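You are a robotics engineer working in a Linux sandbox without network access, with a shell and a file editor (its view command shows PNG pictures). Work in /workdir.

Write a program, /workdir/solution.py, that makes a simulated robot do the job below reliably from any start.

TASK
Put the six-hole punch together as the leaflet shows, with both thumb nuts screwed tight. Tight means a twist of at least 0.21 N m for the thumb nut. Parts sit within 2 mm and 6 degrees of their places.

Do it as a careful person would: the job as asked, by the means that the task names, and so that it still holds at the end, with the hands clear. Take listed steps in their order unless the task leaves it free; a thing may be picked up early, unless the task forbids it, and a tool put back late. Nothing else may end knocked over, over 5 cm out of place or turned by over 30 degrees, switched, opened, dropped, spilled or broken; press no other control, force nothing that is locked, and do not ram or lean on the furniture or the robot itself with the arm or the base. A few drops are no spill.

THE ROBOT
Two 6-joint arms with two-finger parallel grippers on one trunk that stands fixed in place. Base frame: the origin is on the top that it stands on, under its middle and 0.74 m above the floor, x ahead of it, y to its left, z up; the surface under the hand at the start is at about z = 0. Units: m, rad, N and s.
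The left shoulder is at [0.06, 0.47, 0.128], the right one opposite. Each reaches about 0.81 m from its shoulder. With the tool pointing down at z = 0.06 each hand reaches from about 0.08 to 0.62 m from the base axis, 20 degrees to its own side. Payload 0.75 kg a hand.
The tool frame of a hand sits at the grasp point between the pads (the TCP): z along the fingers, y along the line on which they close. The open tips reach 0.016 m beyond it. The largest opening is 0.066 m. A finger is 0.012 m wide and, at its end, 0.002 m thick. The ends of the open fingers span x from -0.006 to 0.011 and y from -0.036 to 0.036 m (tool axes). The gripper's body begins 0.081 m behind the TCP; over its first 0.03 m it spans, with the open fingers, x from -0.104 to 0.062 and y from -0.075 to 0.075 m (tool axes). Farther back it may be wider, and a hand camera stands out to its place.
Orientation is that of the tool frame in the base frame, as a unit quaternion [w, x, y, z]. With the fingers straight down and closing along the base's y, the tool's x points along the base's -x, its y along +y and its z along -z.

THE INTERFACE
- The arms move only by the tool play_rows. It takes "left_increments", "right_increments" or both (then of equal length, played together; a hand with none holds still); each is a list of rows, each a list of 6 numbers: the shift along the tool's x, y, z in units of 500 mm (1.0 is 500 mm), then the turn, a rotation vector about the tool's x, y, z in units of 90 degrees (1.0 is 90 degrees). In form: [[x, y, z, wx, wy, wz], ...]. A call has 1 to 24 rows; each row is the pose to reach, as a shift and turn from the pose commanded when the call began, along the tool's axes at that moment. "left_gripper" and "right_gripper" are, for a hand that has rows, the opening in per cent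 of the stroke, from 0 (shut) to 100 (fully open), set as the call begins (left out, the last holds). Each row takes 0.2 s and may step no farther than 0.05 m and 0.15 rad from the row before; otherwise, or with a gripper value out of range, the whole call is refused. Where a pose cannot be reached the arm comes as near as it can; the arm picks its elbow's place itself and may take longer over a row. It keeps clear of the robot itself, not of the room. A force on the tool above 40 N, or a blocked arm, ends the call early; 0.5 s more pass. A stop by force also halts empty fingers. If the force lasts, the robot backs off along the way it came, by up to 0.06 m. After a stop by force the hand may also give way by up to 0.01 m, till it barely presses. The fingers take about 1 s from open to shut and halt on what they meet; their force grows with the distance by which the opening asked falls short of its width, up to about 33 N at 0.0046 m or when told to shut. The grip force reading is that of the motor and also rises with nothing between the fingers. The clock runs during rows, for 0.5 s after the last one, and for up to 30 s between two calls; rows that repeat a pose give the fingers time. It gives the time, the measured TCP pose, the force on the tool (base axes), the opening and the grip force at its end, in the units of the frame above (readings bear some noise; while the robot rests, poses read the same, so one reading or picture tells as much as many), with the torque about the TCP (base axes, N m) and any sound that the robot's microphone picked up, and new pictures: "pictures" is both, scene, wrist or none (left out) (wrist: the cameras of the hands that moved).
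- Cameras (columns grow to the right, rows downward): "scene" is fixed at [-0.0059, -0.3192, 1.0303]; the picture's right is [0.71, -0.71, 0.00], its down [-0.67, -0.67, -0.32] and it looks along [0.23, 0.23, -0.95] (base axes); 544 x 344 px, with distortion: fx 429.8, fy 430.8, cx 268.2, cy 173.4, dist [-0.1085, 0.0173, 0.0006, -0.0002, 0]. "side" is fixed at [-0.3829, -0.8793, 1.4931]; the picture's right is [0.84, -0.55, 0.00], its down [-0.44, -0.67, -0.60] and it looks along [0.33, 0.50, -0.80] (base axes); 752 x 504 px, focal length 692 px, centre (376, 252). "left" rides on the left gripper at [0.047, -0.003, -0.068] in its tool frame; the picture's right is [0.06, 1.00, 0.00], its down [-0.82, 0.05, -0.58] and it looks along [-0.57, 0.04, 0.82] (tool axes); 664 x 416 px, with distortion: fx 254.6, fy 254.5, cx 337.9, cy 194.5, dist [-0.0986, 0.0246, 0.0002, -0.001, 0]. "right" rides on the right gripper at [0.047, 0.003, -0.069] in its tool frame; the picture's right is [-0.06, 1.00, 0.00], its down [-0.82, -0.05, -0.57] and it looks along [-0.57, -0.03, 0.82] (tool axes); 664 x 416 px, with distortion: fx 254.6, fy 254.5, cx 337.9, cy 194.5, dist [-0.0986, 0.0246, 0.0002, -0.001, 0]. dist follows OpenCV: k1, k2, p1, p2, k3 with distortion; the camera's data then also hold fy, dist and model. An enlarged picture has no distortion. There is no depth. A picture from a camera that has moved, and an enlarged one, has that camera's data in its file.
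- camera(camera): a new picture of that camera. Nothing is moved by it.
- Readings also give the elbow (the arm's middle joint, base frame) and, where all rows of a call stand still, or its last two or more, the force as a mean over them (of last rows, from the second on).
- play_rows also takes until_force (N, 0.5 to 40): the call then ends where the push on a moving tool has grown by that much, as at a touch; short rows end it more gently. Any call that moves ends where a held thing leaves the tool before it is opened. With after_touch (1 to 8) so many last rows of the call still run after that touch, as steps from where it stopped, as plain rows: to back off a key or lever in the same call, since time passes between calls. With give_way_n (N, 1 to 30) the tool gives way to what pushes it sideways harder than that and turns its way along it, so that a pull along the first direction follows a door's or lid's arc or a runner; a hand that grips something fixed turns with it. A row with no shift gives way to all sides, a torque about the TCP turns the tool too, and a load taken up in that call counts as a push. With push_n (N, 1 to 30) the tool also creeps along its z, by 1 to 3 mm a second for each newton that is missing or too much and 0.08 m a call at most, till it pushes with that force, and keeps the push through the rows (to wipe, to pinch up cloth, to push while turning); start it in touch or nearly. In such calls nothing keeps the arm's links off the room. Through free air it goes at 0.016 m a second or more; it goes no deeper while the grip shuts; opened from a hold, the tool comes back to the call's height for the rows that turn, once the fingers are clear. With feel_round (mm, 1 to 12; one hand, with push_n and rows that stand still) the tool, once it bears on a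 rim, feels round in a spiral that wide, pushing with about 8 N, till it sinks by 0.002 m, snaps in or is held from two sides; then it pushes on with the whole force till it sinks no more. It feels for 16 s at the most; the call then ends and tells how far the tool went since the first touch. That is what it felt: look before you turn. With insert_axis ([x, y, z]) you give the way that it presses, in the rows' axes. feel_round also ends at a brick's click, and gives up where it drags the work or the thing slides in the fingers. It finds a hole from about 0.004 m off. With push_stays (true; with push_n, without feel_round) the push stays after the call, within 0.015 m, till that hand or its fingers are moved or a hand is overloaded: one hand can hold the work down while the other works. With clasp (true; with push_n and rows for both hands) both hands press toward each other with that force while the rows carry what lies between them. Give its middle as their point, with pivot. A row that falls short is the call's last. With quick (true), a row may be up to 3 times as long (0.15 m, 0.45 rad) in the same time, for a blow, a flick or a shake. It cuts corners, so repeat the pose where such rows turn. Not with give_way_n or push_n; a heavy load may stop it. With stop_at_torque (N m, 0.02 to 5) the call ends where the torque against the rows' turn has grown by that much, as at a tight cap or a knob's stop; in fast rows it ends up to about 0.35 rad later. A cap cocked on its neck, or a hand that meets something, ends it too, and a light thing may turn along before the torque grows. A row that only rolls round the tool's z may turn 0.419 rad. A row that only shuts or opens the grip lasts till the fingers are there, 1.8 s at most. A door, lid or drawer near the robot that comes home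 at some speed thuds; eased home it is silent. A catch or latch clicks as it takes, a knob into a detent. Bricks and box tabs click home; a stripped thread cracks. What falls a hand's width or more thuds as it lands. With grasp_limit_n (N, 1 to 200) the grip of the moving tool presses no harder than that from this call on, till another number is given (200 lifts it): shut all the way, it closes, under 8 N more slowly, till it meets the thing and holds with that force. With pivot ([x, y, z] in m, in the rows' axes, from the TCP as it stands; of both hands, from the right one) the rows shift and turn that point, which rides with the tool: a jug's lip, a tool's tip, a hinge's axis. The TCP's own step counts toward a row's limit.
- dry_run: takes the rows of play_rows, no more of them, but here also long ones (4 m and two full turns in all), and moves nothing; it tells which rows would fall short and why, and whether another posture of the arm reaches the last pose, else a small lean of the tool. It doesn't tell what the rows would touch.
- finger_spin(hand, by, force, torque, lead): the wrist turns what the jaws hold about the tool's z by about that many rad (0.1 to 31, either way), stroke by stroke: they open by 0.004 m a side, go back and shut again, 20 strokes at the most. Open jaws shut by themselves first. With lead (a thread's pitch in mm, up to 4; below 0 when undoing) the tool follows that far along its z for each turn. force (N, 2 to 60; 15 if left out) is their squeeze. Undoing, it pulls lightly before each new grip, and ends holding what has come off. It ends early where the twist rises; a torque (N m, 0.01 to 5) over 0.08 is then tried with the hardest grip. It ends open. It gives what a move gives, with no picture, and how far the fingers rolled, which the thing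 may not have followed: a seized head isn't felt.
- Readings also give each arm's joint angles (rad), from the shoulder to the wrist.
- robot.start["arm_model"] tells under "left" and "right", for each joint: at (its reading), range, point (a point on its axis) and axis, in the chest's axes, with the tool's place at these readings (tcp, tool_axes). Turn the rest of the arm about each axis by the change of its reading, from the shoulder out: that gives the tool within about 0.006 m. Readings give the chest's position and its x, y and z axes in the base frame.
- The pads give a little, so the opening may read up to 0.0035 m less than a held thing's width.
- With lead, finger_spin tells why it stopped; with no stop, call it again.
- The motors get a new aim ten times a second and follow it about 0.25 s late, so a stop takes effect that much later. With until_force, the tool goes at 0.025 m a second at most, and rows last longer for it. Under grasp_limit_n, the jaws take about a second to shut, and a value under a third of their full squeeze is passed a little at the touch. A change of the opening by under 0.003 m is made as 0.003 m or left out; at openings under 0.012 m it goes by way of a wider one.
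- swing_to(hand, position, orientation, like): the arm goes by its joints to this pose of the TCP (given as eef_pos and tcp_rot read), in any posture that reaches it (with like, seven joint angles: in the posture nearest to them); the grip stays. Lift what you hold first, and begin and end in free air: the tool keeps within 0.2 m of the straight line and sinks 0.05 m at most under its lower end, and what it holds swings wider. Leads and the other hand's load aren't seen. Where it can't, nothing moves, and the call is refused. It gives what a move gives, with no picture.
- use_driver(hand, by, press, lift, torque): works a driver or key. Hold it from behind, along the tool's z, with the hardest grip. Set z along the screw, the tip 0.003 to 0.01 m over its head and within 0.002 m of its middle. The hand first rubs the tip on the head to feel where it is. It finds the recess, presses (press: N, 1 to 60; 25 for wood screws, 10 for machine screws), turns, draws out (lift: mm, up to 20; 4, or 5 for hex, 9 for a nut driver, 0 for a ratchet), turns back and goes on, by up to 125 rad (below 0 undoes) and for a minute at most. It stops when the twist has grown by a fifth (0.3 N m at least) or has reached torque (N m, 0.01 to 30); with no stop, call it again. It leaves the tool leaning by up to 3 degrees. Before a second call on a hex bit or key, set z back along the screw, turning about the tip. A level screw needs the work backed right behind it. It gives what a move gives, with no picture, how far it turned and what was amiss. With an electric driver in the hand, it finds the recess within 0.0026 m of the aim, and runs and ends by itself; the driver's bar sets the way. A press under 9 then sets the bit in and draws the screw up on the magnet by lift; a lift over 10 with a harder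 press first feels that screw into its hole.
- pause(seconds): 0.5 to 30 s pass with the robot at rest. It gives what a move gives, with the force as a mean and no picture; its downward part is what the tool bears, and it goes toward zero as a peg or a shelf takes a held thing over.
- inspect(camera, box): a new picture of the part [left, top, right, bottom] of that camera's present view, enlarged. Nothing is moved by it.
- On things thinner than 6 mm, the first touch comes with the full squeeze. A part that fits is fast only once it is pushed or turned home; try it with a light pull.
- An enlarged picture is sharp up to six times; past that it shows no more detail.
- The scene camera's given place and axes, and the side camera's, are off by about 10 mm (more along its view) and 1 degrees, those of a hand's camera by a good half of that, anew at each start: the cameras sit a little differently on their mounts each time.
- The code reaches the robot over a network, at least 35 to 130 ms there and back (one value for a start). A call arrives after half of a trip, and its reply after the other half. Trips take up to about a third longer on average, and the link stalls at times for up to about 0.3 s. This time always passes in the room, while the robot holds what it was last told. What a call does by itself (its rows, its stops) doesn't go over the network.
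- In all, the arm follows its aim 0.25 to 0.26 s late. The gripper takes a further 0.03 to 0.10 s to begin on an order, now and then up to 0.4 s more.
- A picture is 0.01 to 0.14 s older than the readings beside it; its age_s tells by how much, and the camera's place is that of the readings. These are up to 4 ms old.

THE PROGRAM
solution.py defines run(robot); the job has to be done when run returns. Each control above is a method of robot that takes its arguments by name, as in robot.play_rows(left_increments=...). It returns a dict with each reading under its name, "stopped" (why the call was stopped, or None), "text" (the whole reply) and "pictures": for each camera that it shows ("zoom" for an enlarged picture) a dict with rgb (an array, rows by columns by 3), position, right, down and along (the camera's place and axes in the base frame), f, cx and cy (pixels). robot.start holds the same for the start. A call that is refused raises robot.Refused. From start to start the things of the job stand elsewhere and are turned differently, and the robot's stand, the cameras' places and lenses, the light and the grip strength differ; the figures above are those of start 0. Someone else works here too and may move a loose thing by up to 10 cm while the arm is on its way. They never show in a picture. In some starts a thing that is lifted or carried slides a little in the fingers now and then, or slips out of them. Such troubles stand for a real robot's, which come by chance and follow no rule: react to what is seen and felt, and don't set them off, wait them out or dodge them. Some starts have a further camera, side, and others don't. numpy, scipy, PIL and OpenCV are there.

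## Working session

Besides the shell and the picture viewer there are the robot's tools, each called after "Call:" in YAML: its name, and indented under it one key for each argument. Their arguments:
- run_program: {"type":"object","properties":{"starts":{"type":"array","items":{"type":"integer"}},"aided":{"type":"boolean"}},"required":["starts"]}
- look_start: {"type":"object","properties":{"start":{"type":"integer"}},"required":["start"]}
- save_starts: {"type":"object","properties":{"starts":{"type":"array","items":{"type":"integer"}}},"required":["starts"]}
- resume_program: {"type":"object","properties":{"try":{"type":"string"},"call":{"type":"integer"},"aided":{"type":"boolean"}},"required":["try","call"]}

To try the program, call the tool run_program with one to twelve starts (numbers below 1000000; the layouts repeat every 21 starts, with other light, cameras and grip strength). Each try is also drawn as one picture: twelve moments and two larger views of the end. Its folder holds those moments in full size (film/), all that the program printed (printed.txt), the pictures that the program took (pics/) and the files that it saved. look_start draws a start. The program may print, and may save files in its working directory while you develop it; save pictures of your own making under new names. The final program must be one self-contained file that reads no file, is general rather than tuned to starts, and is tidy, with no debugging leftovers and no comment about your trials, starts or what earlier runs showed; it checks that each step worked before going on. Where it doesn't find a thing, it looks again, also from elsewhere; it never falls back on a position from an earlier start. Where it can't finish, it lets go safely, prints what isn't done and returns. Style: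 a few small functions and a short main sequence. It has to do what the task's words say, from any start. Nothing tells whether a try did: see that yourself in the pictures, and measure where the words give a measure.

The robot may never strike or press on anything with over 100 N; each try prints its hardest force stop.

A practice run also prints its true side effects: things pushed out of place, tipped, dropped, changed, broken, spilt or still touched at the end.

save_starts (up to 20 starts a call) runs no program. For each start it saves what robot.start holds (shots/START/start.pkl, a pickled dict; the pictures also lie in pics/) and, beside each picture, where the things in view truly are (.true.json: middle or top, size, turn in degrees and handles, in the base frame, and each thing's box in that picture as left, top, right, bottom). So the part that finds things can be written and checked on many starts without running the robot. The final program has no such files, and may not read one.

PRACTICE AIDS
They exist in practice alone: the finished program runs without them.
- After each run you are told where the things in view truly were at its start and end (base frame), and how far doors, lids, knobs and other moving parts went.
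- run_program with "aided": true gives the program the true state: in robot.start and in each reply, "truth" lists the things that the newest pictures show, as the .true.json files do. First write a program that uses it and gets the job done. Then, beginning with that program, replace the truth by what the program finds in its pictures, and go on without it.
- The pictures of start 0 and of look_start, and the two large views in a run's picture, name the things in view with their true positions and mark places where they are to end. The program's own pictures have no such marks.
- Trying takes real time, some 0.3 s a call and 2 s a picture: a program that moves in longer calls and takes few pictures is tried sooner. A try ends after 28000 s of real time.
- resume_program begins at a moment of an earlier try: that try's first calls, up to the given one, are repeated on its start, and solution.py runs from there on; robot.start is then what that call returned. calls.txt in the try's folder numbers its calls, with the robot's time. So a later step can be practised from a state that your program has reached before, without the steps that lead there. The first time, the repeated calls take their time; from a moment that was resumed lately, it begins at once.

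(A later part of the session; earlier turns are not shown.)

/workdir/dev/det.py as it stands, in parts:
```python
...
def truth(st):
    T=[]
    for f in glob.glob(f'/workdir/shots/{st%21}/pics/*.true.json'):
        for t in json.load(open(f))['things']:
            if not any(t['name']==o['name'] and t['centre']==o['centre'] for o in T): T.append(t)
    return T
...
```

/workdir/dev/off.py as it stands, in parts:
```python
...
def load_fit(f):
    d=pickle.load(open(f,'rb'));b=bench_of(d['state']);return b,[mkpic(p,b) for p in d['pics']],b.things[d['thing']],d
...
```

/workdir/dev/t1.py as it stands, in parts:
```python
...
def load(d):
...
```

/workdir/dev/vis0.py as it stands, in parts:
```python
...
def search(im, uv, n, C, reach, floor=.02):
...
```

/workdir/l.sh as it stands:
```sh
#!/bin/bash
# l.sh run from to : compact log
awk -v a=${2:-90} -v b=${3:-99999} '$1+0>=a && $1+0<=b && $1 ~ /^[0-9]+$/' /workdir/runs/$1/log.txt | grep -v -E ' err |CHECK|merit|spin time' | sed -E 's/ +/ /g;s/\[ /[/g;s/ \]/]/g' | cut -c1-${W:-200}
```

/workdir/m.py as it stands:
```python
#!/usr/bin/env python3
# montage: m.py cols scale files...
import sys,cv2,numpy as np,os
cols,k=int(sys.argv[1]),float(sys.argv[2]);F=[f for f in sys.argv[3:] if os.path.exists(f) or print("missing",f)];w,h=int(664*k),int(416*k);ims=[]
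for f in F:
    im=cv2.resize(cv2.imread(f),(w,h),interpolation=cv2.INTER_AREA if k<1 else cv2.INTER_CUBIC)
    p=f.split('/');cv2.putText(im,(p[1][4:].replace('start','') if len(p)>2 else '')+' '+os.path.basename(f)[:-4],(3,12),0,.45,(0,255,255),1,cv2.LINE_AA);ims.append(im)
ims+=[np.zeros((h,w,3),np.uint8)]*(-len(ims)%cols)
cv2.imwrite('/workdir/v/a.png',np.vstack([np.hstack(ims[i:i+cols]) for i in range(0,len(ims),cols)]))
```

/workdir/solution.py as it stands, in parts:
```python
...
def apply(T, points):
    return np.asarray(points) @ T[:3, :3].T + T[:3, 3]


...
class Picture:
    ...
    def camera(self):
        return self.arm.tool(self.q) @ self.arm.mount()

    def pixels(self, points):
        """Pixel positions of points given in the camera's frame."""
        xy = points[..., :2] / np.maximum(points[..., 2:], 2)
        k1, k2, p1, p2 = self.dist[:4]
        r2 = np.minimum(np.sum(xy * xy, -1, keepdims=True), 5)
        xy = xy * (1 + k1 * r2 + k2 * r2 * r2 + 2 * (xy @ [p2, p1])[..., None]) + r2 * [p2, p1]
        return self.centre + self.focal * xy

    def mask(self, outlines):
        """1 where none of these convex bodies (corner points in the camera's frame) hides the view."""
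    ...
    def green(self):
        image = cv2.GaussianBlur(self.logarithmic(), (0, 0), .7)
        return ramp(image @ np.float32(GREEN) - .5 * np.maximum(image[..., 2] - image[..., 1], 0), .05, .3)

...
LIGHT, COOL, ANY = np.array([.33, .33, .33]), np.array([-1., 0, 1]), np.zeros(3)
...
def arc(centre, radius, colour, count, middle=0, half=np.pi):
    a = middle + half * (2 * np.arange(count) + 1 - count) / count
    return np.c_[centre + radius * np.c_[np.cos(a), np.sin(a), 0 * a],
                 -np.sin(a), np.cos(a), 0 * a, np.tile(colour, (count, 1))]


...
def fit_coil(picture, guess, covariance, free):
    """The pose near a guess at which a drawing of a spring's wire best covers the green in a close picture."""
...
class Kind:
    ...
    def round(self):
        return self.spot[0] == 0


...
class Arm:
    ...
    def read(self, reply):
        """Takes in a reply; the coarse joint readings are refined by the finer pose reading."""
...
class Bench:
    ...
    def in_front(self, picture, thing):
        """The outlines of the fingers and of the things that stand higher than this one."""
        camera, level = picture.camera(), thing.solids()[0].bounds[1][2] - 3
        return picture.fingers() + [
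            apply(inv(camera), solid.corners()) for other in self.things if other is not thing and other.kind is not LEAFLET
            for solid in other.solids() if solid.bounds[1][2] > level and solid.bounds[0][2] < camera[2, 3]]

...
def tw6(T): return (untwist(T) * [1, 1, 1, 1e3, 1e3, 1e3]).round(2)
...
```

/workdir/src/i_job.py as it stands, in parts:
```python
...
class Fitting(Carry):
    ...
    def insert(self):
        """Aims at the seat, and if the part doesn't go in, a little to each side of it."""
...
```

```bash
cd /workdir && cat > dev/s10.py <<'E'
import sys,glob,re
kinds=sys.argv[2:] or ['die','guide']
for d in sorted(glob.glob('/workdir/runs/%s_start*'%sys.argv[1])):
    cur=None
    for l in open(d+'/log.txt'):
        if 'PLAN' in l:
            if cur: print(cur)
            cur=None
            w=l.split()
            if any(k in l for k in kinds) and 'None' not in l: cur=d.split('_')[-1]+' '+w[0]+' '+w[2]+' '+('L' if 'left' in l else 'R')+': '
        elif cur and '  at [' in l:
            v=[float(x) for x in re.search(r'at \[([^\]]*)\]',l).group(1).split()]
            cur+='%.0f/%.0f '%(v[2],v[4])
        elif cur and 'settle' in l: cur+='s '
        elif cur and 'SETBACK' in l: cur+='SETBACK '
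    if cur: print(cur)
E
python3 dev/s10.py '01[34]' | cut -c1-200
```

```text
start0 92 die L: s s 53/-1 37/1 16/-2 
start0 159 guide L: s SETBACK 
start0 236 guide L: s s 53/-4 41/4 30/2 
start1 98 die L: s s 52/-3 37/-2 16/-2 
start1 230 guide L: s s 50/-12 40/5 30/-0 
start16 92 die R: s s 54/-2 39/-0 16/-1 
start16 165 guide R: s s 54/-10 41/20 38/7 30/0 
start2 94 die L: s s 50/-13 40/-2 16/-0 
start2 165 guide L: s s 53/-11 43/-0 37/2 30/1 
start3 99 die R: s s 52/-6 43/4 38/4 17/1 
start5 94 die L: s s 53/-9 42/6 38/5 16/1 
start5 160 guide L: s s 53/1 43/2 43/2 38/8 30/1 
start7 93 die L: s s 53/-3 43/-0 39/11 16/0 
start7 165 guide L: s s 52/-4 36/-6 30/-1 
start9 95 die R: s s 52/-9 35/-4 16/0 
start9 170 guide R: s s SETBACK 
start9 252 guide R: s s 52/-7 38/9 30/4 
start10 104 die L: s s 52/-0 44/-1 38/4 17/-0 
start10 175 guide L: s s 52/1 44/0 38/-10 30/2 
start11 106 die R: s s 51/-2 44/0 37/1 16/1 
start11 179 guide R: s s 54/-9 43/2 39/-3 30/2 
start12 99 die L: s s 53/-4 38/-3 16/-0 
start12 167 guide L: s s 51/-3 43/0 38/-2 30/0 
start13 95 die L: s SETBACK 
start13 167 die L: s s 53/-9 36/2 16/1 
start13 243 guide L: s s 52/-9 37/-2 30/-2 
start15 108 die R: s s 51/-14 36/-65 34/-76 34/-77 34/-76 s 34/-75 34/-73 34/-75 34/-74 SETBACK 
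start15 213 die R: s SETBACK 
start15 287 die R: s SETBACK 
start15 353 die R: s SETBACK 
start19 106 die R: s s 53/0 42/-2 38/-18 16/1 
start19 183 guide R: s s 51/-15 39/0 30/-0 
start3 100 die R: s s 53/-2 42/13 38/1 16/-0 
start3 181 guide L: s s 51/-9 43/1 37/-24 30/1 
start4 92 die L: s s 53/-16 37/4 16/3 
start4 155 guide L: s s 53/-10 38/-34 36/-9 30/3 
start6 93 die R: s s 52/-0 39/-2 16/-1 
start6 166 guide R: s s 52/-0 43/2 38/1 30/1 
start7 93 die L: s s 53/0 42/7 39/0 16/1 
start7 168 guide L: s s 52/-18 38/1 30/-1 
start8 104 die R: s s 51/-5 40/-1 16/0 
start8 171 guide R: s s 54/0 42/4 38/-20 30/2 
start9 95 die R: s s 52/-2 42/-1 38/-2 17/-4 
start9 165 guide R: s s 52/-10 37/1 30/3 
```

```bash
cd /workdir && for a in "10 415 432" "11 508 532" "4 422 442" "3 412 424" "9 560 573"; do set -- $a; echo "== $1"; W=150 ./l.sh 014_start$1 $2 $3; done
```

```text
== 10
 416 fit spring q 0.26369494 [0.81 0.07 -0. 0.65 -33.87 0.]
 419 fit spring q 0.49003136 [0.14 0.04 -0. 4.85 8.34 0.]
 424 settle 4 [0.35 0.07 -0.22] [9. -5. -15.]
 426 grip 18 17.5 0.1
 428 grip 18 17.5 0.1
 429 SETBACK the spring has slid in the fingers
== 11
 509 fit spring q 0.85650444 [0.5 -0.02 -0.78 20.45 3.92 -0.]
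 511 dry left hand would fall short: row 2, 3, 4, 5, 6, 7, 8, 9, 10, 11, 12, 13, 14, 15 (row 2: the arm would meet the robot's body; short by 0.02 m a
 512 PLAN spring left pick [2.5 104.2 -0. 45.] pitch 20 to [152. 39. 41. -75.] open 25 0 5s 2
 515 fit spring q 0.6813701 [-0.2 -0.3 -0.04 0.6 -2.07 -0.]
 519 settle 2 [0.22 -0.36 -0.03] [-7. -2. -2.]
 520 grip 0 11.3 22.2
 525 fit spring q 0.15316536 [1.97 0.75 -0.04 7.83 -117.57 0.]
 529 fit spring q 0.17822519 [2.06 0.45 -0.04 3.24 -117.74 0.]
 530 grip 18 18.3 0.1
 531 SETBACK the spring has slid in the fingers
== 4
 424 fit spring q 0.071169 [-0.02 0.15 -0. 1.01 34.79 0.]
 427 fit spring q 0.43598965 [0.01 -0. -0.05 1.47 1.89 0.]
 435 settle 7 [-0.46 0.35 0.43] [32. 14. 6.]
 437 grip 18 18.0 0.1
 439 grip 18 18.0 0.1
 440 SETBACK the spring has slid in the fingers
== 3
 413 PLAN spring left pick [132.1 218.2 9.5 162.7] pitch 45 to [345. 340. 0. -15.] open 25 0 1s 1
 416 fit spring q 0.745099 [1.35 1.28 -1.91 -2.17 8.81 -0.]
 421 grip 18 18.3 0.7
 422 SETBACK the left hand is blocked
== 9
 561 fit spring q 0.8355411 [0.14 0.01 -0.03 0.4 -6.18 -0.]
 561 at [-0.1 -0.1 12.2 -0.1 0.1 0.6] [0.3, -0.4, 1.7]
 562 grip 18 18.0 0.0
 564 fit spring q 0.8374475 [0.18 -0.48 0.34 5.01 18.38 0.]
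 567 PLAN spring right pick [333.9 -60.8 0.5 60.] pitch 0 to [198. -80. 41. 89.] open 25 0 8s 2
 569 fit spring q 6.501243e-06 [1.02 1.32 -0.32 1.65 -1.11 -0.]
 570 grip 18 18.2 0.0
 571 SETBACK the spring is not where it was
```

```bash
cd /workdir && for a in "12 300 308" "19 305 322" "8 312 327" "7 192 199" "7 255 268" "13 95 109"; do set -- $a; echo "== $1"; W=150 ./l.sh 014_start$1 $2 $3; done; grep -E "twist" runs/014_start{6,7,13}/log.txt | awk '{print $1,$2,$4,$5,$6,$7,$8}' | tail -42 | cut -c9-
```

```text
== 12
 303 PLAN thumb nut left pick [332.2 276.7 0.4 0.] pitch 10 to [210. 172. 51. -60.] open 40 0 8s 2
 305 fit thumb nut q 0.12 [-2.65 24.18 0.57 -0.1 -0.01 -0.]
 306 grip 33 32.9 0.1
 307 SETBACK the thumb nut is not where it was
== 19
 305 fit foot q 0.9 [0.28 -0.99 0.45 0.47 1.37 6.34]
 305 fit thumb nut q 0.81 [-0.43 0.15 0.29 0.02 -0.44 0.]
 305 nut [126.4 -0.2 44.2 180. 0.4 0.]
 306 grip 36 34.2 0.1
 310 dry right hand would fall short: row 8 (row 8: the arm would meet the robot's body; short by 0.015 m and 0.0 rad; another posture of the arm reac
 311 dry right hand would fall short: row 8 (row 8: the arm would meet the robot's body; short by 0.015 m and 0.0 rad; another posture of the arm reac
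 312 dry right hand would fall short: row 8 (row 8: the arm would meet the robot's body; short by 0.009 m and 0.0 rad; another posture of the arm reac
 313 dry right hand would fall short: row 8 (row 8: the arm would meet the robot's body; short by 0.009 m and 0.0 rad; another posture of the arm reac
 314 dry right hand would fall short: row 8 (row 8: the arm would meet the robot's body; short by 0.006 m and 0.0 rad; another posture of the arm reac
 315 dry right hand would fall short: row 8 (row 8: the arm would meet the robot's body; short by 0.006 m and 0.0 rad; another posture of the arm reac
 316 PLAN thumb nut right pick [170. -386.9 -3.7 60.] pitch 20 to [209. -181. 51. 74.] open 40 0 10s 8
 318 fit thumb nut q 0.43 [-1.77 -1.86 -0.06 -0.01 -0.02 0.]
 319 grip 33 32.7 0.2
 320 SETBACK the thumb nut is not where it was
== 8
 312 twist 0.475 -0.002 0.02 0.07 24.5
 313 twist 0.525 -0.001 0.01 0.07 24.0
 314 twist 0.575 -0.011 0.08 0.07 23.8
 315 twist 0.625 -0.017 0.16 0.07 23.5
 316 twist 0.675 -0.010 0.15 0.07 22.7
 317 twist 0.725 -0.000 -0.15 0.07 20.3
 318 twist 0.775 0.000 -0.11 0.07 19.5
 319 twist 0.825 -0.003 -0.04 0.07 19.0
 320 twist 0.875 -0.008 0.07 0.07 18.5
 321 twist 0.925 -0.004 0.02 0.07 16.5
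 322 twist 0.975 -0.005 0.0 0.07 8.5
 323 ! play_rows stopped in row 3 (left hand): the held thing left the tool; the commanded pose is now the measured one ['stopped in row 3 (left hand)
 325 grip 36 36.0 0.0
 326 SETBACK the left arm was stopped in row 3 (left hand): the held thing left the tool; the commanded pose is now the measured one
== 7
 194 PLAN thumb nut right pick [407.8 -243.9 1.7 75.] pitch 0 to [203. -60. 51. 66.] open 40 0 6s 2
 196 fit thumb nut q 0.0 [0. 0. 0. 0. -0. 0.]
 197 grip 33 32.8 0.1
 198 SETBACK the thumb nut is not where it was
== 7
 255 foot [189 64 0 -84]F100
 255 die plate [189 64 16 -84]F97
 255 guide bar [189 64 30 -84]F90
 255 press bar [401 39 12 -91]85
 255 spacer collar [175 190 22]F93 [203 -61 22]F87
 255 thumb nut [348 -258 -2]89 [-14 174 0]89
 255 spring [403 226 -1]92 [109 258 0]91 [174 435 1]90 [427 301 -1]88 [20 266 0]85 [460 139 -2]82
 255 pin [418 -102 1]72 [91 -216 0]68 [112 -289 0]68 [171 -119 -1]66 [48 -83 0]64 [347 -129 0]75
 255 peg board [218 310 -1 0]81
 255 pin block [220 -210 0 0]97
 255 leaflet [479 -294 -1 0]87
 257 PLAN thumb nut right pick [347.6 -258.3 -1.7 15.] pitch 0 to [203. -61. 51. 96.] open 40 0 1s 1
 259 fit thumb nut q 0.85 [-0.06 0.24 1.17 -0.03 -0.1 -0.]
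 262 settle 1 [0.19 0.27 -0.17] [3. 2. -0.]
 263 grip 0 26.9 30.9
 264 ! play_rows stopped in row 7 (right hand): the held thing left the tool; the commanded pose is now the measured one ['stopped in row 7 (right han
 266 grip 33 33.0 0.0
 267 SETBACK the right arm was stopped in row 7 (right hand): the held thing left the tool; the commanded pose is now the measured one
== 13
 95 PLAN die plate left pick [284.8 54.3 13.5 -91.2] pitch 0 to [156. 60. 16. -76.] open 42 0 7s 2
 97 fit die plate q 0.94 [-0.19 -0.06 -0.15 -0.01 -0.67 0.29]
 102 settle 3 [-0.19 -0.02 -0.24] [-4. -0. -0.]
 103 grip 0 29.7 27.0
 105 ! play_rows stopped in row 6 (left hand): the held thing left the tool; the commanded pose is now the measured one ['stopped in row 6 (left hand)
 107 grip 35 35.0 0.2
 108 SETBACK the left arm was stopped in row 6 (left hand): the held thing left the tool; the commanded pose is now the measured one
_start6/log.txt: 422 -0.275 -0.020 0.33 0.01 26.2
_start6/log.txt: 423 -0.225 -0.023 0.34 0.01 26.2
_start6/log.txt: 424 -0.175 -0.037 0.42 0.01 26.3
_start7/log.txt: 412 -0.425 -0.024 0.25 0.03 26.2
_start7/log.txt: 413 -0.375 -0.021 0.32 0.03 26.2
_start7/log.txt: 414 -0.325 -0.021 0.38 0.03 26.4
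_start7/log.txt: 415 -0.275 -0.036 0.42 0.03 26.4
_start7/log.txt: 416 -0.225 -0.040 0.46 0.03 26.6
_start7/log.txt: 537 -0.425 -0.006 0.06 0.01 26.6
_start7/log.txt: 538 -0.375 -0.007 0.09 0.01 26.2
_start7/log.txt: 539 -0.325 -0.020 0.18 0.01 26.2
_start7/log.txt: 540 -0.275 -0.011 0.22 0.01 26.2
_start7/log.txt: 541 -0.225 -0.026 0.26 0.01 26.2
_start7/log.txt: 542 -0.175 -0.020 0.28 0.01 26.2
_start7/log.txt: 543 -0.125 -0.034 0.35 0.01 26.2
_start7/log.txt: 544 -0.075 -0.026 0.42 0.01 26.2
_start13/log.txt: 362 -0.425 -0.020 0.27 -0.01 26.2
_start13/log.txt: 363 -0.375 -0.023 0.34 -0.01 26.2
_start13/log.txt: 364 -0.325 -0.021 0.29 -0.01 26.6
_start13/log.txt: 365 -0.275 -0.025 0.31 -0.01 26.6
_start13/log.txt: 366 -0.225 -0.030 0.33 -0.01 26.9
_start13/log.txt: 367 -0.175 -0.012 0.13 -0.01 26.2
_start13/log.txt: 368 -0.125 -0.021 0.14 -0.01 26.2
_start13/log.txt: 369 -0.075 -0.019 0.25 -0.01 25.9
_start13/log.txt: 370 -0.025 -0.032 0.37 -0.01 25.9
_start13/log.txt: 371 0.025 -0.035 0.4 -0.01 25.9
_start13/log.txt: 468 -0.425 -0.020 0.22 0.04 26.2
_start13/log.txt: 469 -0.375 -0.024 0.28 0.04 26.2
_start13/log.txt: 470 -0.325 -0.026 0.32 0.04 26.2
_start13/log.txt: 471 -0.275 -0.032 0.33 0.04 26.6
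_start13/log.txt: 472 -0.225 -0.024 0.28 0.04 26.9
_start13/log.txt: 473 -0.175 -0.020 0.28 0.04 26.9
_start13/log.txt: 474 -0.125 -0.015 0.23 0.04 26.9
_start13/log.txt: 475 -0.075 -0.014 0.21 0.04 26.9
_start13/log.txt: 476 -0.025 -0.012 0.14 0.04 26.9
_start13/log.txt: 477 0.025 -0.001 0.11 0.04 26.9
_start13/log.txt: 478 0.075 -0.011 0.06 0.04 26.6
_start13/log.txt: 479 0.125 -0.010 0.11 0.04 26.6
_start13/log.txt: 480 0.175 -0.016 0.16 0.04 26.2
_start13/log.txt: 481 0.225 -0.026 0.37 0.04 26.2
_start13/log.txt: 482 0.275 -0.033 0.4 0.04 26.6
_start13/log.txt: 483 0.325 -0.038 0.44 0.04 26.2
```

```bash
cd /workdir && W=150 ./l.sh 014_start8 225 318; ls runs/014_start8 runs/014_start8/fits | tail -40 | tr '\n' ' '
```

```text
 228 settle 3 [-0.05 0.36 0.53] [6. -4. 0.]
 242 fit foot q 0.88 [0.24 -0.03 0.55 0.07 -1.09 -0.26]
 242 fit thumb nut q 0.87 [0.28 -0.22 -3.16 0.18 1.21 0.]
 242 nut [-125.7 -0.2 48.1 0. -1.2 0.2]
 247 settle 4 [-0.21 0.01 -0.27] [0. -3. -9.]
 261 fit foot q 0.88 [-0.38 -0.17 0.44 0.11 -0.73 -1.47]
 261 fit thumb nut q 0.84 [0.38 -0.22 -2.31 0.21 1.35 -0.]
 261 nut [-125.6 -0.2 45.8 0. -1.3 0.2]
 264 settle 2 [-0.31 -0.2 -0.01] [-1. -1. 3.]
 278 fit foot q 0.88 [-0.07 -0.1 0.29 0.02 -0.2 0.58]
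 278 fit thumb nut q 0.87 [-0.13 -0.16 -1.31 0.29 0.18 0.]
 278 nut [-126.1 -0.2 44.5 0. -0.2 0.3]
 282 settle 3 [0.16 0.37 0.11] [3. -5. 0.]
 288 ! play_rows stopped in row 5 (left hand): the torque grew by the amount asked; the commanded pose is now the measured one ['stopped in row 5 (lef
 289 stroke True -0.79 26.5 0.11
 293 grip 0 27.0 26.0
 294 twist -0.425 -0.011 0.15 0.07 26.7
 295 twist -0.375 -0.009 -0.02 0.07 26.5
 296 twist -0.325 -0.015 0.13 0.07 26.2
 297 twist -0.275 -0.014 0.22 0.07 26.2
 298 twist -0.225 -0.022 0.29 0.07 26.5
 299 twist -0.175 -0.022 0.32 0.07 26.5
 300 twist -0.125 -0.026 0.37 0.07 26.5
 301 twist -0.075 -0.032 0.4 0.07 26.5
 302 twist -0.025 -0.027 0.35 0.07 26.5
 303 twist 0.025 -0.028 0.35 0.07 26.7
 304 twist 0.075 -0.030 0.33 0.07 27.0
 305 twist 0.125 -0.015 0.15 0.07 26.5
 306 twist 0.175 -0.009 0.16 0.07 26.2
 307 twist 0.225 -0.020 0.28 0.07 26.0
 308 twist 0.275 -0.024 0.33 0.07 26.0
 309 twist 0.325 -0.026 0.38 0.07 26.0
 310 twist 0.375 -0.033 0.36 0.07 26.0
 311 twist 0.425 -0.020 0.19 0.07 25.5
 312 twist 0.475 -0.002 0.02 0.07 24.5
 313 twist 0.525 -0.001 0.01 0.07 24.0
 314 twist 0.575 -0.011 0.08 0.07 23.8
 315 twist 0.625 -0.017 0.16 0.07 23.5
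 316 twist 0.675 -0.010 0.15 0.07 22.7
 317 twist 0.725 -0.000 -0.15 0.07 20.3
 318 twist 0.775 0.000 -0.11 0.07 19.5
0173_guide.jpg 0173_guide.pkl 0180_foot.jpg 0180_foot.pkl 0180_guide.jpg 0180_guide.pkl 0190_guide.jpg 0190_guide.pkl 0192_guide.jpg 0192_guide.pkl 0195_guide.jpg 0195_guide.pkl 0197_guide.jpg 0197_guide.pkl 0200_guide.jpg 0200_guide.pkl 0205_thumb.jpg 0205_thumb.pkl 0211_foot.jpg 0211_foot.pkl 0211_thumb.jpg 0211_thumb.pkl 0221_thumb.jpg 0221_thumb.pkl 0224_foot.jpg 0224_foot.pkl 0224_thumb.jpg 0224_thumb.pkl 0242_foot.jpg 0242_foot.pkl 0242_thumb.jpg 0242_thumb.pkl 0261_foot.jpg 0261_foot.pkl 0261_thumb.jpg 0261_thumb.pkl 0278_foot.jpg 0278_foot.pkl 0278_thumb.jpg 0278_thumb.pkl 
```

```bash
cd /workdir && cat > dev/tr.py <<'E'
import pickle,sys
def stream(run):
    f=open('/workdir/runs/%s/truth.pkl'%run,'rb')
    while True:
        try: yield pickle.load(f)
        except EOFError: return
if __name__=='__main__':
    a,b=int(sys.argv[2]),int(sys.argv[3]); last=None
    for c,t in stream(sys.argv[1]):
        if a<=c<=b:
            r=[x for x in t if sys.argv[4] in str(x.get('name'))]
            s=str([{k:v for k,v in x.items() if k not in ('box','boxes','size')} for x in r])
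            if s!=last: print(c,s[:int(sys.argv[5]) if len(sys.argv)>5 else 600])
            last=s
E
python3 dev/tr.py 014_start8 276 330 nut
```

```text
276 []
```

```bash
cd /workdir && ./m.py 3 0.8 runs/014_start10/fits/041[1-9]_spring.jpg runs/014_start4/fits/042[0-7]_spring.jpg runs/014_start11/fits/05{15,25}_spring.jpg; ls runs/014_start10/fits/04* runs/014_start4/fits/04* | grep jpg | tr '\n' ' '; W=150 ./l.sh 014_start10 400 416;  W=150 ./l.sh 014_start4 408 424
```

```text
runs/014_start10/fits/0405_guide.jpg runs/014_start10/fits/0406_spring.jpg runs/014_start10/fits/0413_spring.jpg runs/014_start10/fits/0416_spring.jpg runs/014_start10/fits/0419_spring.jpg runs/014_start4/fits/0400_spring.jpg runs/014_start4/fits/0411_guide.jpg runs/014_start4/fits/0412_spring.jpg runs/014_start4/fits/0424_spring.jpg runs/014_start4/fits/0427_spring.jpg  401 settle 2 [0.22 -0.22 -0.84] [-6. -6. -9.]
 402 grip 0 11.5 33.3
 406 fit spring q 0.6756944 [0.23 0.16 -0. 1.63 -13.68 -0.]
 406 fit guide bar q 0.91 [-0.48 0.83 0.16 2.21 -0.37 -4.57]
 410 settle 2 [0.04 0.33 -0.06] [6. 2. -2.]
 413 fit spring q 0.31693444 [-0.5 -0.03 -0. 1.1 41.82 -0.]
 413 at [-0.1 0.6 13.1 -0.1 -47.7 10.6] [-1.5, 1.8, 3.0]
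 416 fit spring q 0.26369494 [0.81 0.07 -0. 0.65 -33.87 0.]
 408 grip 0 11.0 32.7
 412 fit spring q 0.5031964 [-0.41 0. -0.06 0.22 0.96 -0.]
 412 fit guide bar q 0.92 [-0.97 0.08 0.44 2.39 -1. 2.23]
 421 settle 7 [-0.65 0.5 0.23] [20. 11. -6.]
 424 fit spring q 0.071169 [-0.02 0.15 -0. 1.01 34.79 0.]
```

View /workdir/v/a.png

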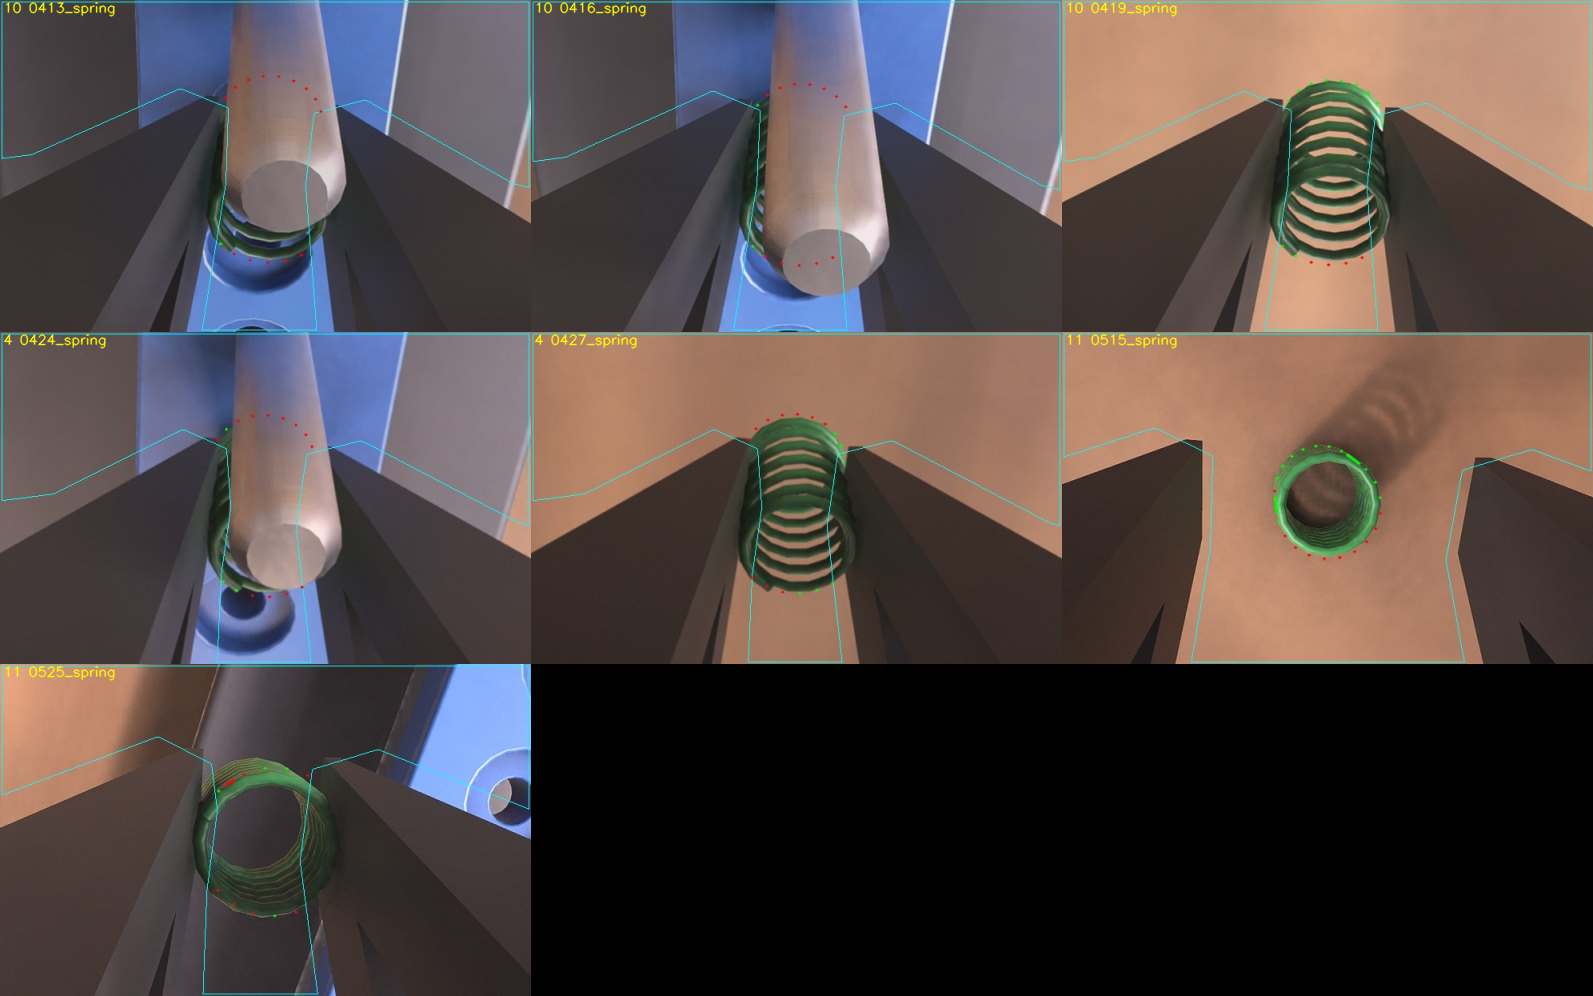

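```bash
cd /workdir && python3 - <<'E'
import sys; sys.path.insert(0,'dev')
from tr import *
for c,t in stream('014_start8'):
    if c in (242,278,330): print(c,[x['name'] for x in t]); 
    if c==278: print(t[-1])
E
```

```text
242 ['punch foot', 'die plate', 'guide bar', 'press bar', 'punch spring', 'punch spring', 'punch spring', 'punch spring', 'punch spring', 'spacer collar', 'punch pin', 'punch pin', 'punch pin', 'punch pin', 'punch pin', 'punch pin']
278 ['punch foot', 'die plate', 'guide bar', 'press bar', 'punch spring', 'punch spring', 'punch spring', 'punch spring', 'punch spring', 'spacer collar', 'punch pin', 'punch pin', 'punch pin', 'punch pin', 'punch pin', 'punch pin']
{'name': 'punch pin', 'centre': [0.034, -0.182, 0.02], 'size': [0.014, 0.014, 0.04], 'yaw': -171.0, 'tilt': 0, 'foot_top_z': [0.0, 0.04]}
330 ['punch foot', 'die plate', 'guide bar', 'press bar', 'punch spring', 'punch spring', 'punch spring', 'punch spring', 'punch spring', 'spacer collar', 'punch pin', 'punch pin', 'punch pin', 'punch pin', 'punch pin', 'punch pin']
```

```bash
cd /workdir && cat dev/off.py && cat dev/s7.py
```

```text
# offline helpers; exec after solution.py (dev build)
import glob,json
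def mkpic(d,b):
    p=Picture.__new__(Picture);p.__dict__.update(d);p.rgb=cv2.imdecode(d['png'],1);p.arm=b.arms[d['side']=='right'];return p
class R0:
    start=pickle.load(open('/workdir/shots/0/start.pkl','rb'))
def bench_of(s,robot=None):
    b=Bench(robot or R0());restore(b,s);return b
def load_survey(run):
    d=pickle.load(open(f'/workdir/runs/{run}/survey.pkl','rb'));b=bench_of(d['state']);return b,[[mkpic(p,b) for p in l] for l in d['pics']]
def load_fit(f):
    d=pickle.load(open(f,'rb'));b=bench_of(d['state']);return b,[mkpic(p,b) for p in d['pics']],b.things[d['thing']],d
def detected(run):
    f=f'/workdir/runs/{run}/detected.pkl'
    if not os.path.exists(f):
        b,(fi,cl,wi)=load_survey(run);b.calibrate(fi,cl,wi);b.find_parts(wi);pickle.dump(state(b),open(f,'wb'))
    return pickle.load(open(f,'rb'))
exec(open('/workdir/solution.py').read());exec(open('/workdir/dev/off.py').read())
R=dict(pick=[],seat=[],held=[])
for f in sorted(glob.glob('/workdir/runs/013_start*/fits/*_spring.pkl')):
    b,P,t,d=load_fit(f);p=P[0];free=p.mask(b.in_front(p,t))
    k='held' if d['held'] is not None else 'seat' if t.pose[2,3]>35 else 'pick'
    cov=dict(held=about(Z*13,spread(1.5,.3,.25,.005,.1,0)),seat=spread(1,1,3,.02,.02,0),pick=spread(3,3,3,.002,.002,0))[k]
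    r=fit_coil(p,t.pose,cov,free);P0=shift(z=13*(k=='held'));g=tw6(inv(t.pose@P0)@r.pose@P0);R[k].append([r.quality,*g[:5],tw6(inv(t.pose)@d['pose'])[2]])
    if r.quality<.6 or k=='held' and abs(g[0])>1.1: print(k,f[18:-11],'%.2f'%r.quality,g)
for k,v in R.items(): v=np.array(v);print(k,len(v),np.median(v,0),1.48*np.median(abs(v-np.median(v,0)),0))
print(np.array(R['seat'])[:,3])
```

```bash
cd /workdir && export OMP_NUM_THREADS=1 && cat > dev/s11.py <<'E'
exec(open('/workdir/solution.py').read());exec(open('/workdir/dev/off.py').read())
R=dict(pick=[],seat=[],held=[])
for f in sorted(glob.glob('/workdir/runs/014_start*/fits/*_spring.pkl')):
    d=pickle.load(open(f,'rb'));T=d['state']['things'][d['thing']][1]['pose']
    k='held' if d['held'] is not None else 'seat' if T[2,3]>35 else 'pick'
    R[k].append((d['quality'],f[14:-4]))
for k,v in R.items():
    v.sort();print(k,len(v),np.percentile([x[0] for x in v],[10,25,50,75]),[(round(float(q),2),f[14:].replace('/fits/',' ')[:-7]) for q,f in v[:14]])
E
python3 dev/s11.py; cat > dev/s12.py <<'E'
exec(open('/workdir/solution.py').read());exec(open('/workdir/dev/off.py').read())
out=[]
for n in sys.argv[1:]:
    r,c=n.split(':');b,P,t,d=load_fit('/workdir/runs/%s/fits/%04d_spring.pkl'%(r,int(c)));p=P[0]
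    free=p.mask(b.in_front(p,t));f=fit_coil(p,t.pose,d['cov'],free)
    turns = np.linspace(0, 7, 99)
    g=np.dstack([p.green()*255]*3).astype(np.uint8);g[free==0,2]=120
    im=p.rgb[:,:,::-1].copy()
    for z in (.6,19.4):
        uv=p.pixels(apply(inv(p.camera())@f.pose,arc(Z*z,5.76,ANY,40)[:,:3]))
        for u in uv: cv2.circle(g,tuple(np.int32(u)),2,(0,0,255) if z<5 else (255,0,0),-1)
    cv2.putText(im,'%s %.2f'%(n,f.quality),(5,20),0,.7,(0,255,255));out.append(np.vstack([im[:,130:-130],g[:,130:-130]]));print(n,f.quality,tw6(inv(t.pose)@f.pose))
cv2.imwrite('/workdir/v/a.png',np.hstack(out))
E
python3 dev/s12.py 014_start11:525 014_start11:515 014_start4:427 014_start10:419
```

```text
pick 28 [0.76 0.81 0.85 0.88] [(0.0, 's/0569'), (0.68, 'ts/0515'), (0.75, 's/0416'), (0.77, 's/0521'), (0.77, 'ts/0455'), (0.77, 'ts/0492'), (0.79, 'ts/0606'), (0.81, 'ts/0514'), (0.82, 's/0501'), (0.82, 's/0480'), (0.83, 's/0580'), (0.83, 'ts/0586'), (0.84, 's/0608'), (0.85, 'ts/0397')]
seat 23 [0.83 0.84 0.85 0.86] [(0.75, 's/0539'), (0.8, 's/0706'), (0.83, 's/0516'), (0.83, 's/0604'), (0.83, 's/0629'), (0.84, 's/0564'), (0.84, 's/0476'), (0.85, 's/0444'), (0.85, 's/0576'), (0.85, 'ts/0509'), (0.85, 's/0560'), (0.85, 's/0454'), (0.86, 's/0425'), (0.86, 'ts/0509')]
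held 79 [0.48 0.55 0.71 0.79] [(0.07, 's/0424'), (0.15, 'ts/0525'), (0.18, 'ts/0529'), (0.26, 'ts/0416'), (0.32, 'ts/0413'), (0.33, 'ts/0579'), (0.4, 'ts/0576'), (0.44, 's/0427'), (0.49, 'ts/0419'), (0.5, 's/0451'), (0.5, 's/0412'), (0.51, 'ts/0547'), (0.51, 'ts/0566'), (0.52, 'ts/0477')]
014_start11:525 0.15316536 [   1.97    0.75   -0.04    7.83 -117.57    0.  ]
014_start11:515 0.6813701 [-0.2  -0.3  -0.04  0.6  -2.07 -0.  ]
014_start4:427 0.43598965 [ 0.01 -0.   -0.05  1.47  1.89  0.  ]
014_start10:419 0.49003136 [ 0.14  0.04 -0.    4.85  8.34  0.  ]
```

View /workdir/v/a.png

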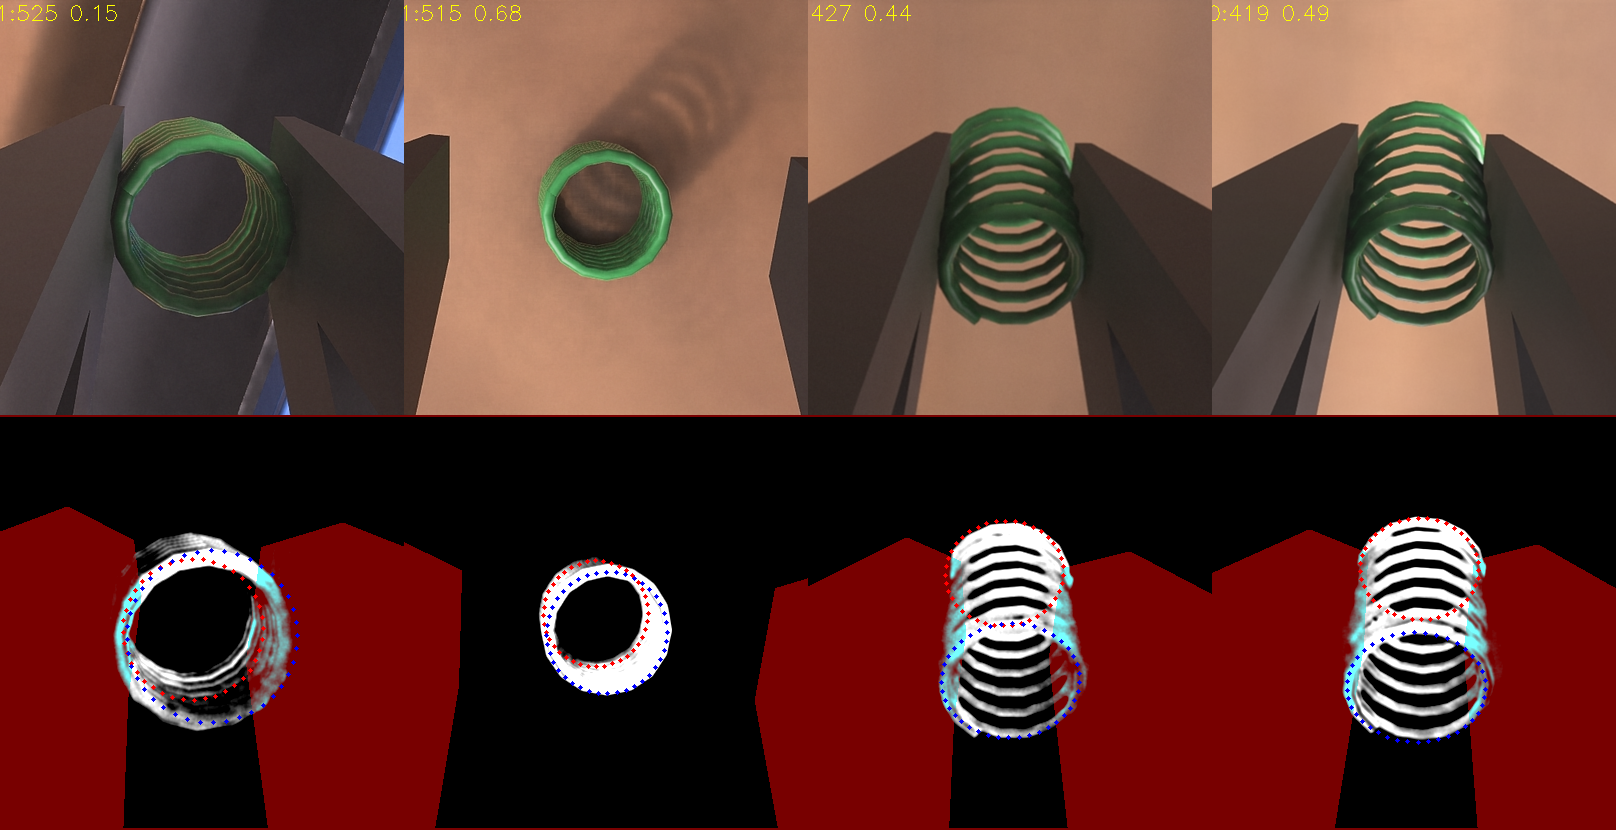

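```bash
cd /workdir && export OMP_NUM_THREADS=1 && awk '$1>=413 && $1<=422' runs/014_start3/log.txt | cut -c1-150; grep -E "^ *(9[0-9]|10[0-9]) +(spring|peg|thumb)" runs/014_start3/log.txt runs/014_start19/log.txt; python3 dev/tr.py 014_start3 0 480 spring 1500 | tail -2;  python3 dev/tr.py 014_start19 316 320 nut 1500; python3 dev/tr.py 014_start3 0 1 board 700;./m.py 2 1 runs/014_start3/fits/0416_spring.jpg runs/014_start19/fits/0318_thumb.jpg
```

```text
 413 PLAN spring left pick [132.1 218.2   9.5 162.7] pitch 45 to [345. 340.   0. -15.] open 25 0 1s 1
 416   fit spring q 0.745099 [ 1.35  1.28 -1.91 -2.17  8.81 -0.  ]
 418     err [-0.39  2.67 -4.04  0.68 -0.09  0.09]
 419     err [-0.26  2.67 -4.05  0.26 -0.11  0.58]
 420     err [-0.27  2.7  -4.04  0.16 -0.04  0.9 ]
 421   grip 18 18.3 0.7
 422 SETBACK the left hand is blocked
runs/014_start3/log.txt:  97   thumb nut [ 309 -218    0]90 [306 416  -1]90
runs/014_start3/log.txt:  97   spring [ 13 118   1]94 [159 303  10]88 [275 253  -1]82 [364 207   0]82 [442  71  -1]78 [132 218  10]L53
runs/014_start3/log.txt:  97   peg board [151 251  -1   1]80
runs/014_start19/log.txt: 103   thumb nut [432  82  -2]86 [ 170 -387   -4]45
runs/014_start19/log.txt: 103   spring [207 341   0]90 [114 354   2]87 [124  -4   0]79 [418 158  -4]79 [139 200   5]69 [305 118   6]L37
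runs/014_start19/log.txt: 103   peg board [213 196   0  -2]68
1 [{'name': 'punch spring', 'centre': [0.443, 0.073, 0.01], 'yaw': -12.0, 'tilt': 0, 'foot_top_z': [0.0, 0.02]}, {'name': 'punch spring', 'centre': [0.159, 0.303, 0.02], 'yaw': -12.0, 'tilt': 0, 'foot_top_z': [0.01, 0.03]}, {'name': 'punch spring', 'centre': [0.364, 0.208, 0.01], 'yaw': -101.0, 'tilt': 0, 'foot_top_z': [0.0, 0.02]}, {'name': 'punch spring', 'centre': [0.275, 0.254, 0.01], 'yaw': -28.0, 'tilt': 0, 'foot_top_z': [0.0, 0.02]}, {'name': 'punch spring', 'centre': [0.013, 0.117, 0.01], 'yaw': 157.0, 'tilt': 0, 'foot_top_z': [0.0, 0.02]}, {'name': 'punch spring', 'centre': [0.121, 0.22, 0.012], 'yaw': -89.0, 'tilt': 90, 'foot_top_z': [0.004, 0.02]}]
421 [{'name': 'punch spring', 'centre': [0.443, 0.073, 0.01], 'yaw': -12.0, 'tilt': 0, 'foot_top_z': [0.0, 0.02]}, {'name': 'punch spring', 'centre': [0.159, 0.303, 0.02], 'yaw': -12.0, 'tilt': 0, 'foot_top_z': [0.01, 0.03]}, {'name': 'punch spring', 'centre': [0.364, 0.208, 0.01], 'yaw': -101.0, 'tilt': 0, 'foot_top_z': [0.0, 0.02]}, {'name': 'punch spring', 'centre': [0.275, 0.254, 0.01], 'yaw': -28.0, 'tilt': 0, 'foot_top_z': [0.0, 0.02]}, {'name': 'punch spring', 'centre': [0.013, 0.117, 0.01], 'yaw': 157.0, 'tilt': 0, 'foot_top_z': [0.0, 0.02]}, {'name': 'punch spring', 'centre': [0.121, 0.219, 0.012], 'yaw': -89.0, 'tilt': 90, 'foot_top_z': [0.004, 0.02]}]
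316 []
1 []
```

View /workdir/v/a.png

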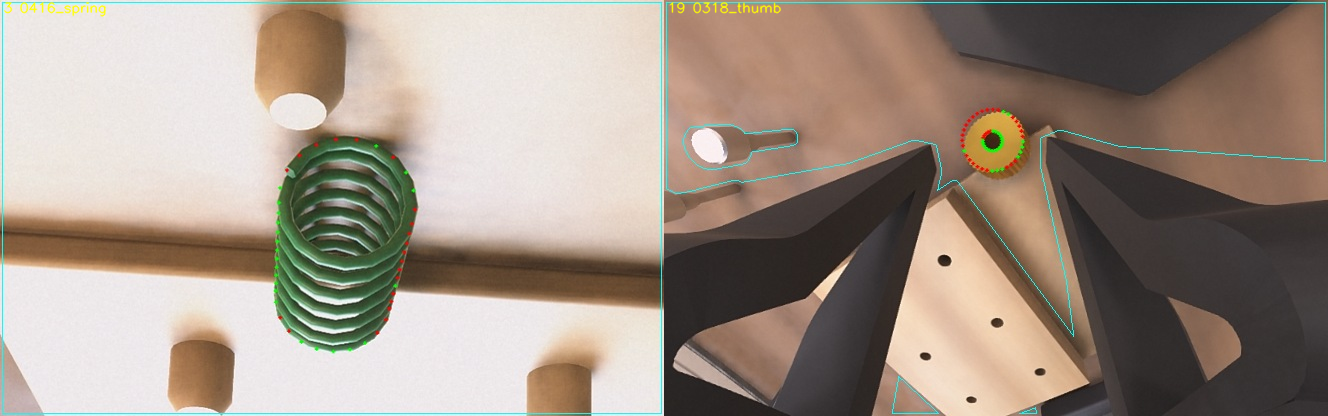

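```bash
cd /workdir && grep -H "SETBACK" runs/01[23]_start*/log.txt | sed 's/runs.//;s/.log.txt://' | cut -c1-130 | grep -E "left the tool|not in the fingers|not where"; W=150 ./l.sh 013_start9 170 186; W=150 ./l.sh 013_start0 159 170
```

```text
012_start0 459 SETBACK the guide bar is not where it was
012_start0 539 SETBACK the guide bar is not where it was
012_start0 620 SETBACK the guide bar is not where it was
012_start0 715 SETBACK the guide bar is not where it was
012_start0 798 SETBACK the guide bar is not where it was
012_start1 439 SETBACK the guide bar is not where it was
012_start1 813 SETBACK the spring is not where it was
012_start16 139 SETBACK the spacer collar is not where it was
012_start16 251 SETBACK the left arm was stopped: stopped in row 11 (left hand): the held thing left the tool; the commanded pose 
012_start16 323 SETBACK the left arm was stopped: stopped in row 8 (left hand): the held thing left the tool; the commanded pose i
012_start16 442 SETBACK the thumb nut is not in the fingers
012_start3 130 SETBACK the spacer collar is not where it was
012_start3 463 SETBACK the guide bar is not where it was
012_start3 550 SETBACK the guide bar is not where it was
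012_start3 987 SETBACK the guide bar is not where it was
012_start31057 SETBACK the guide bar is not where it was
012_start7 536 SETBACK the spring is not where it was
012_start7 652 SETBACK the spring is not in the fingers
012_start9 527 SETBACK the spring is not in the fingers
012_start9 610 SETBACK the guide bar is not where it was
012_start9 688 SETBACK the guide bar is not where it was
012_start9 766 SETBACK the guide bar is not where it was
012_start9 843 SETBACK the guide bar is not where it was
013_start0 170 SETBACK the left arm was stopped in row 12 (left hand): the held thing left the tool; the commanded pose is now the
013_start0 262 SETBACK the thumb nut is not where it was
013_start1 131 SETBACK the spacer collar is not where it was
013_start3 209 SETBACK the spacer collar is not where it was
013_start7 194 SETBACK the thumb nut is not where it was
013_start9 201 SETBACK the foot is not where it was
 170 PLAN guide bar right pick [105.4 -25.6 0.3 88.2] pitch -30 to [199. -35. 30. 89.] open 42 5s 2
 173 fit guide bar q 0.89 [0.17 -0.2 -0.45 -0.56 -2.48 -1.63]
 182 settle 7 [-0.07 0.64 1.69] [4. 4. -3.]
 183 grip 0 29.7 30.2
 186 fit guide bar q 0.79 [2.7 0.05 0.16 -0.19 -10.08 -1.93]
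 186 fit foot q 0.33 [-0. -0.24 0.02 0. -0.02 -0.74]
 159 PLAN guide bar left pick [330.2 62.5 12.9 -101.9] pitch 30 to [152. 30. 30. -96.] open 37 5s 2
 161 fit guide bar q 0.93 [0.16 0.06 -0.33 -0.13 -0.92 -0.51]
 165 settle 2 [-0.04 -0.66 -0.45] [-1. 5. -5.]
 166 grip 0 29.7 33.5
 167 ! play_rows stopped in row 12 (left hand): the held thing left the tool; the commanded pose is now the measured one ['stopped in row 12 (left han
 169 grip 35 35.0 0.0
 170 SETBACK the left arm was stopped in row 12 (left hand): the held thing left the tool; the commanded pose is now the measured one
```

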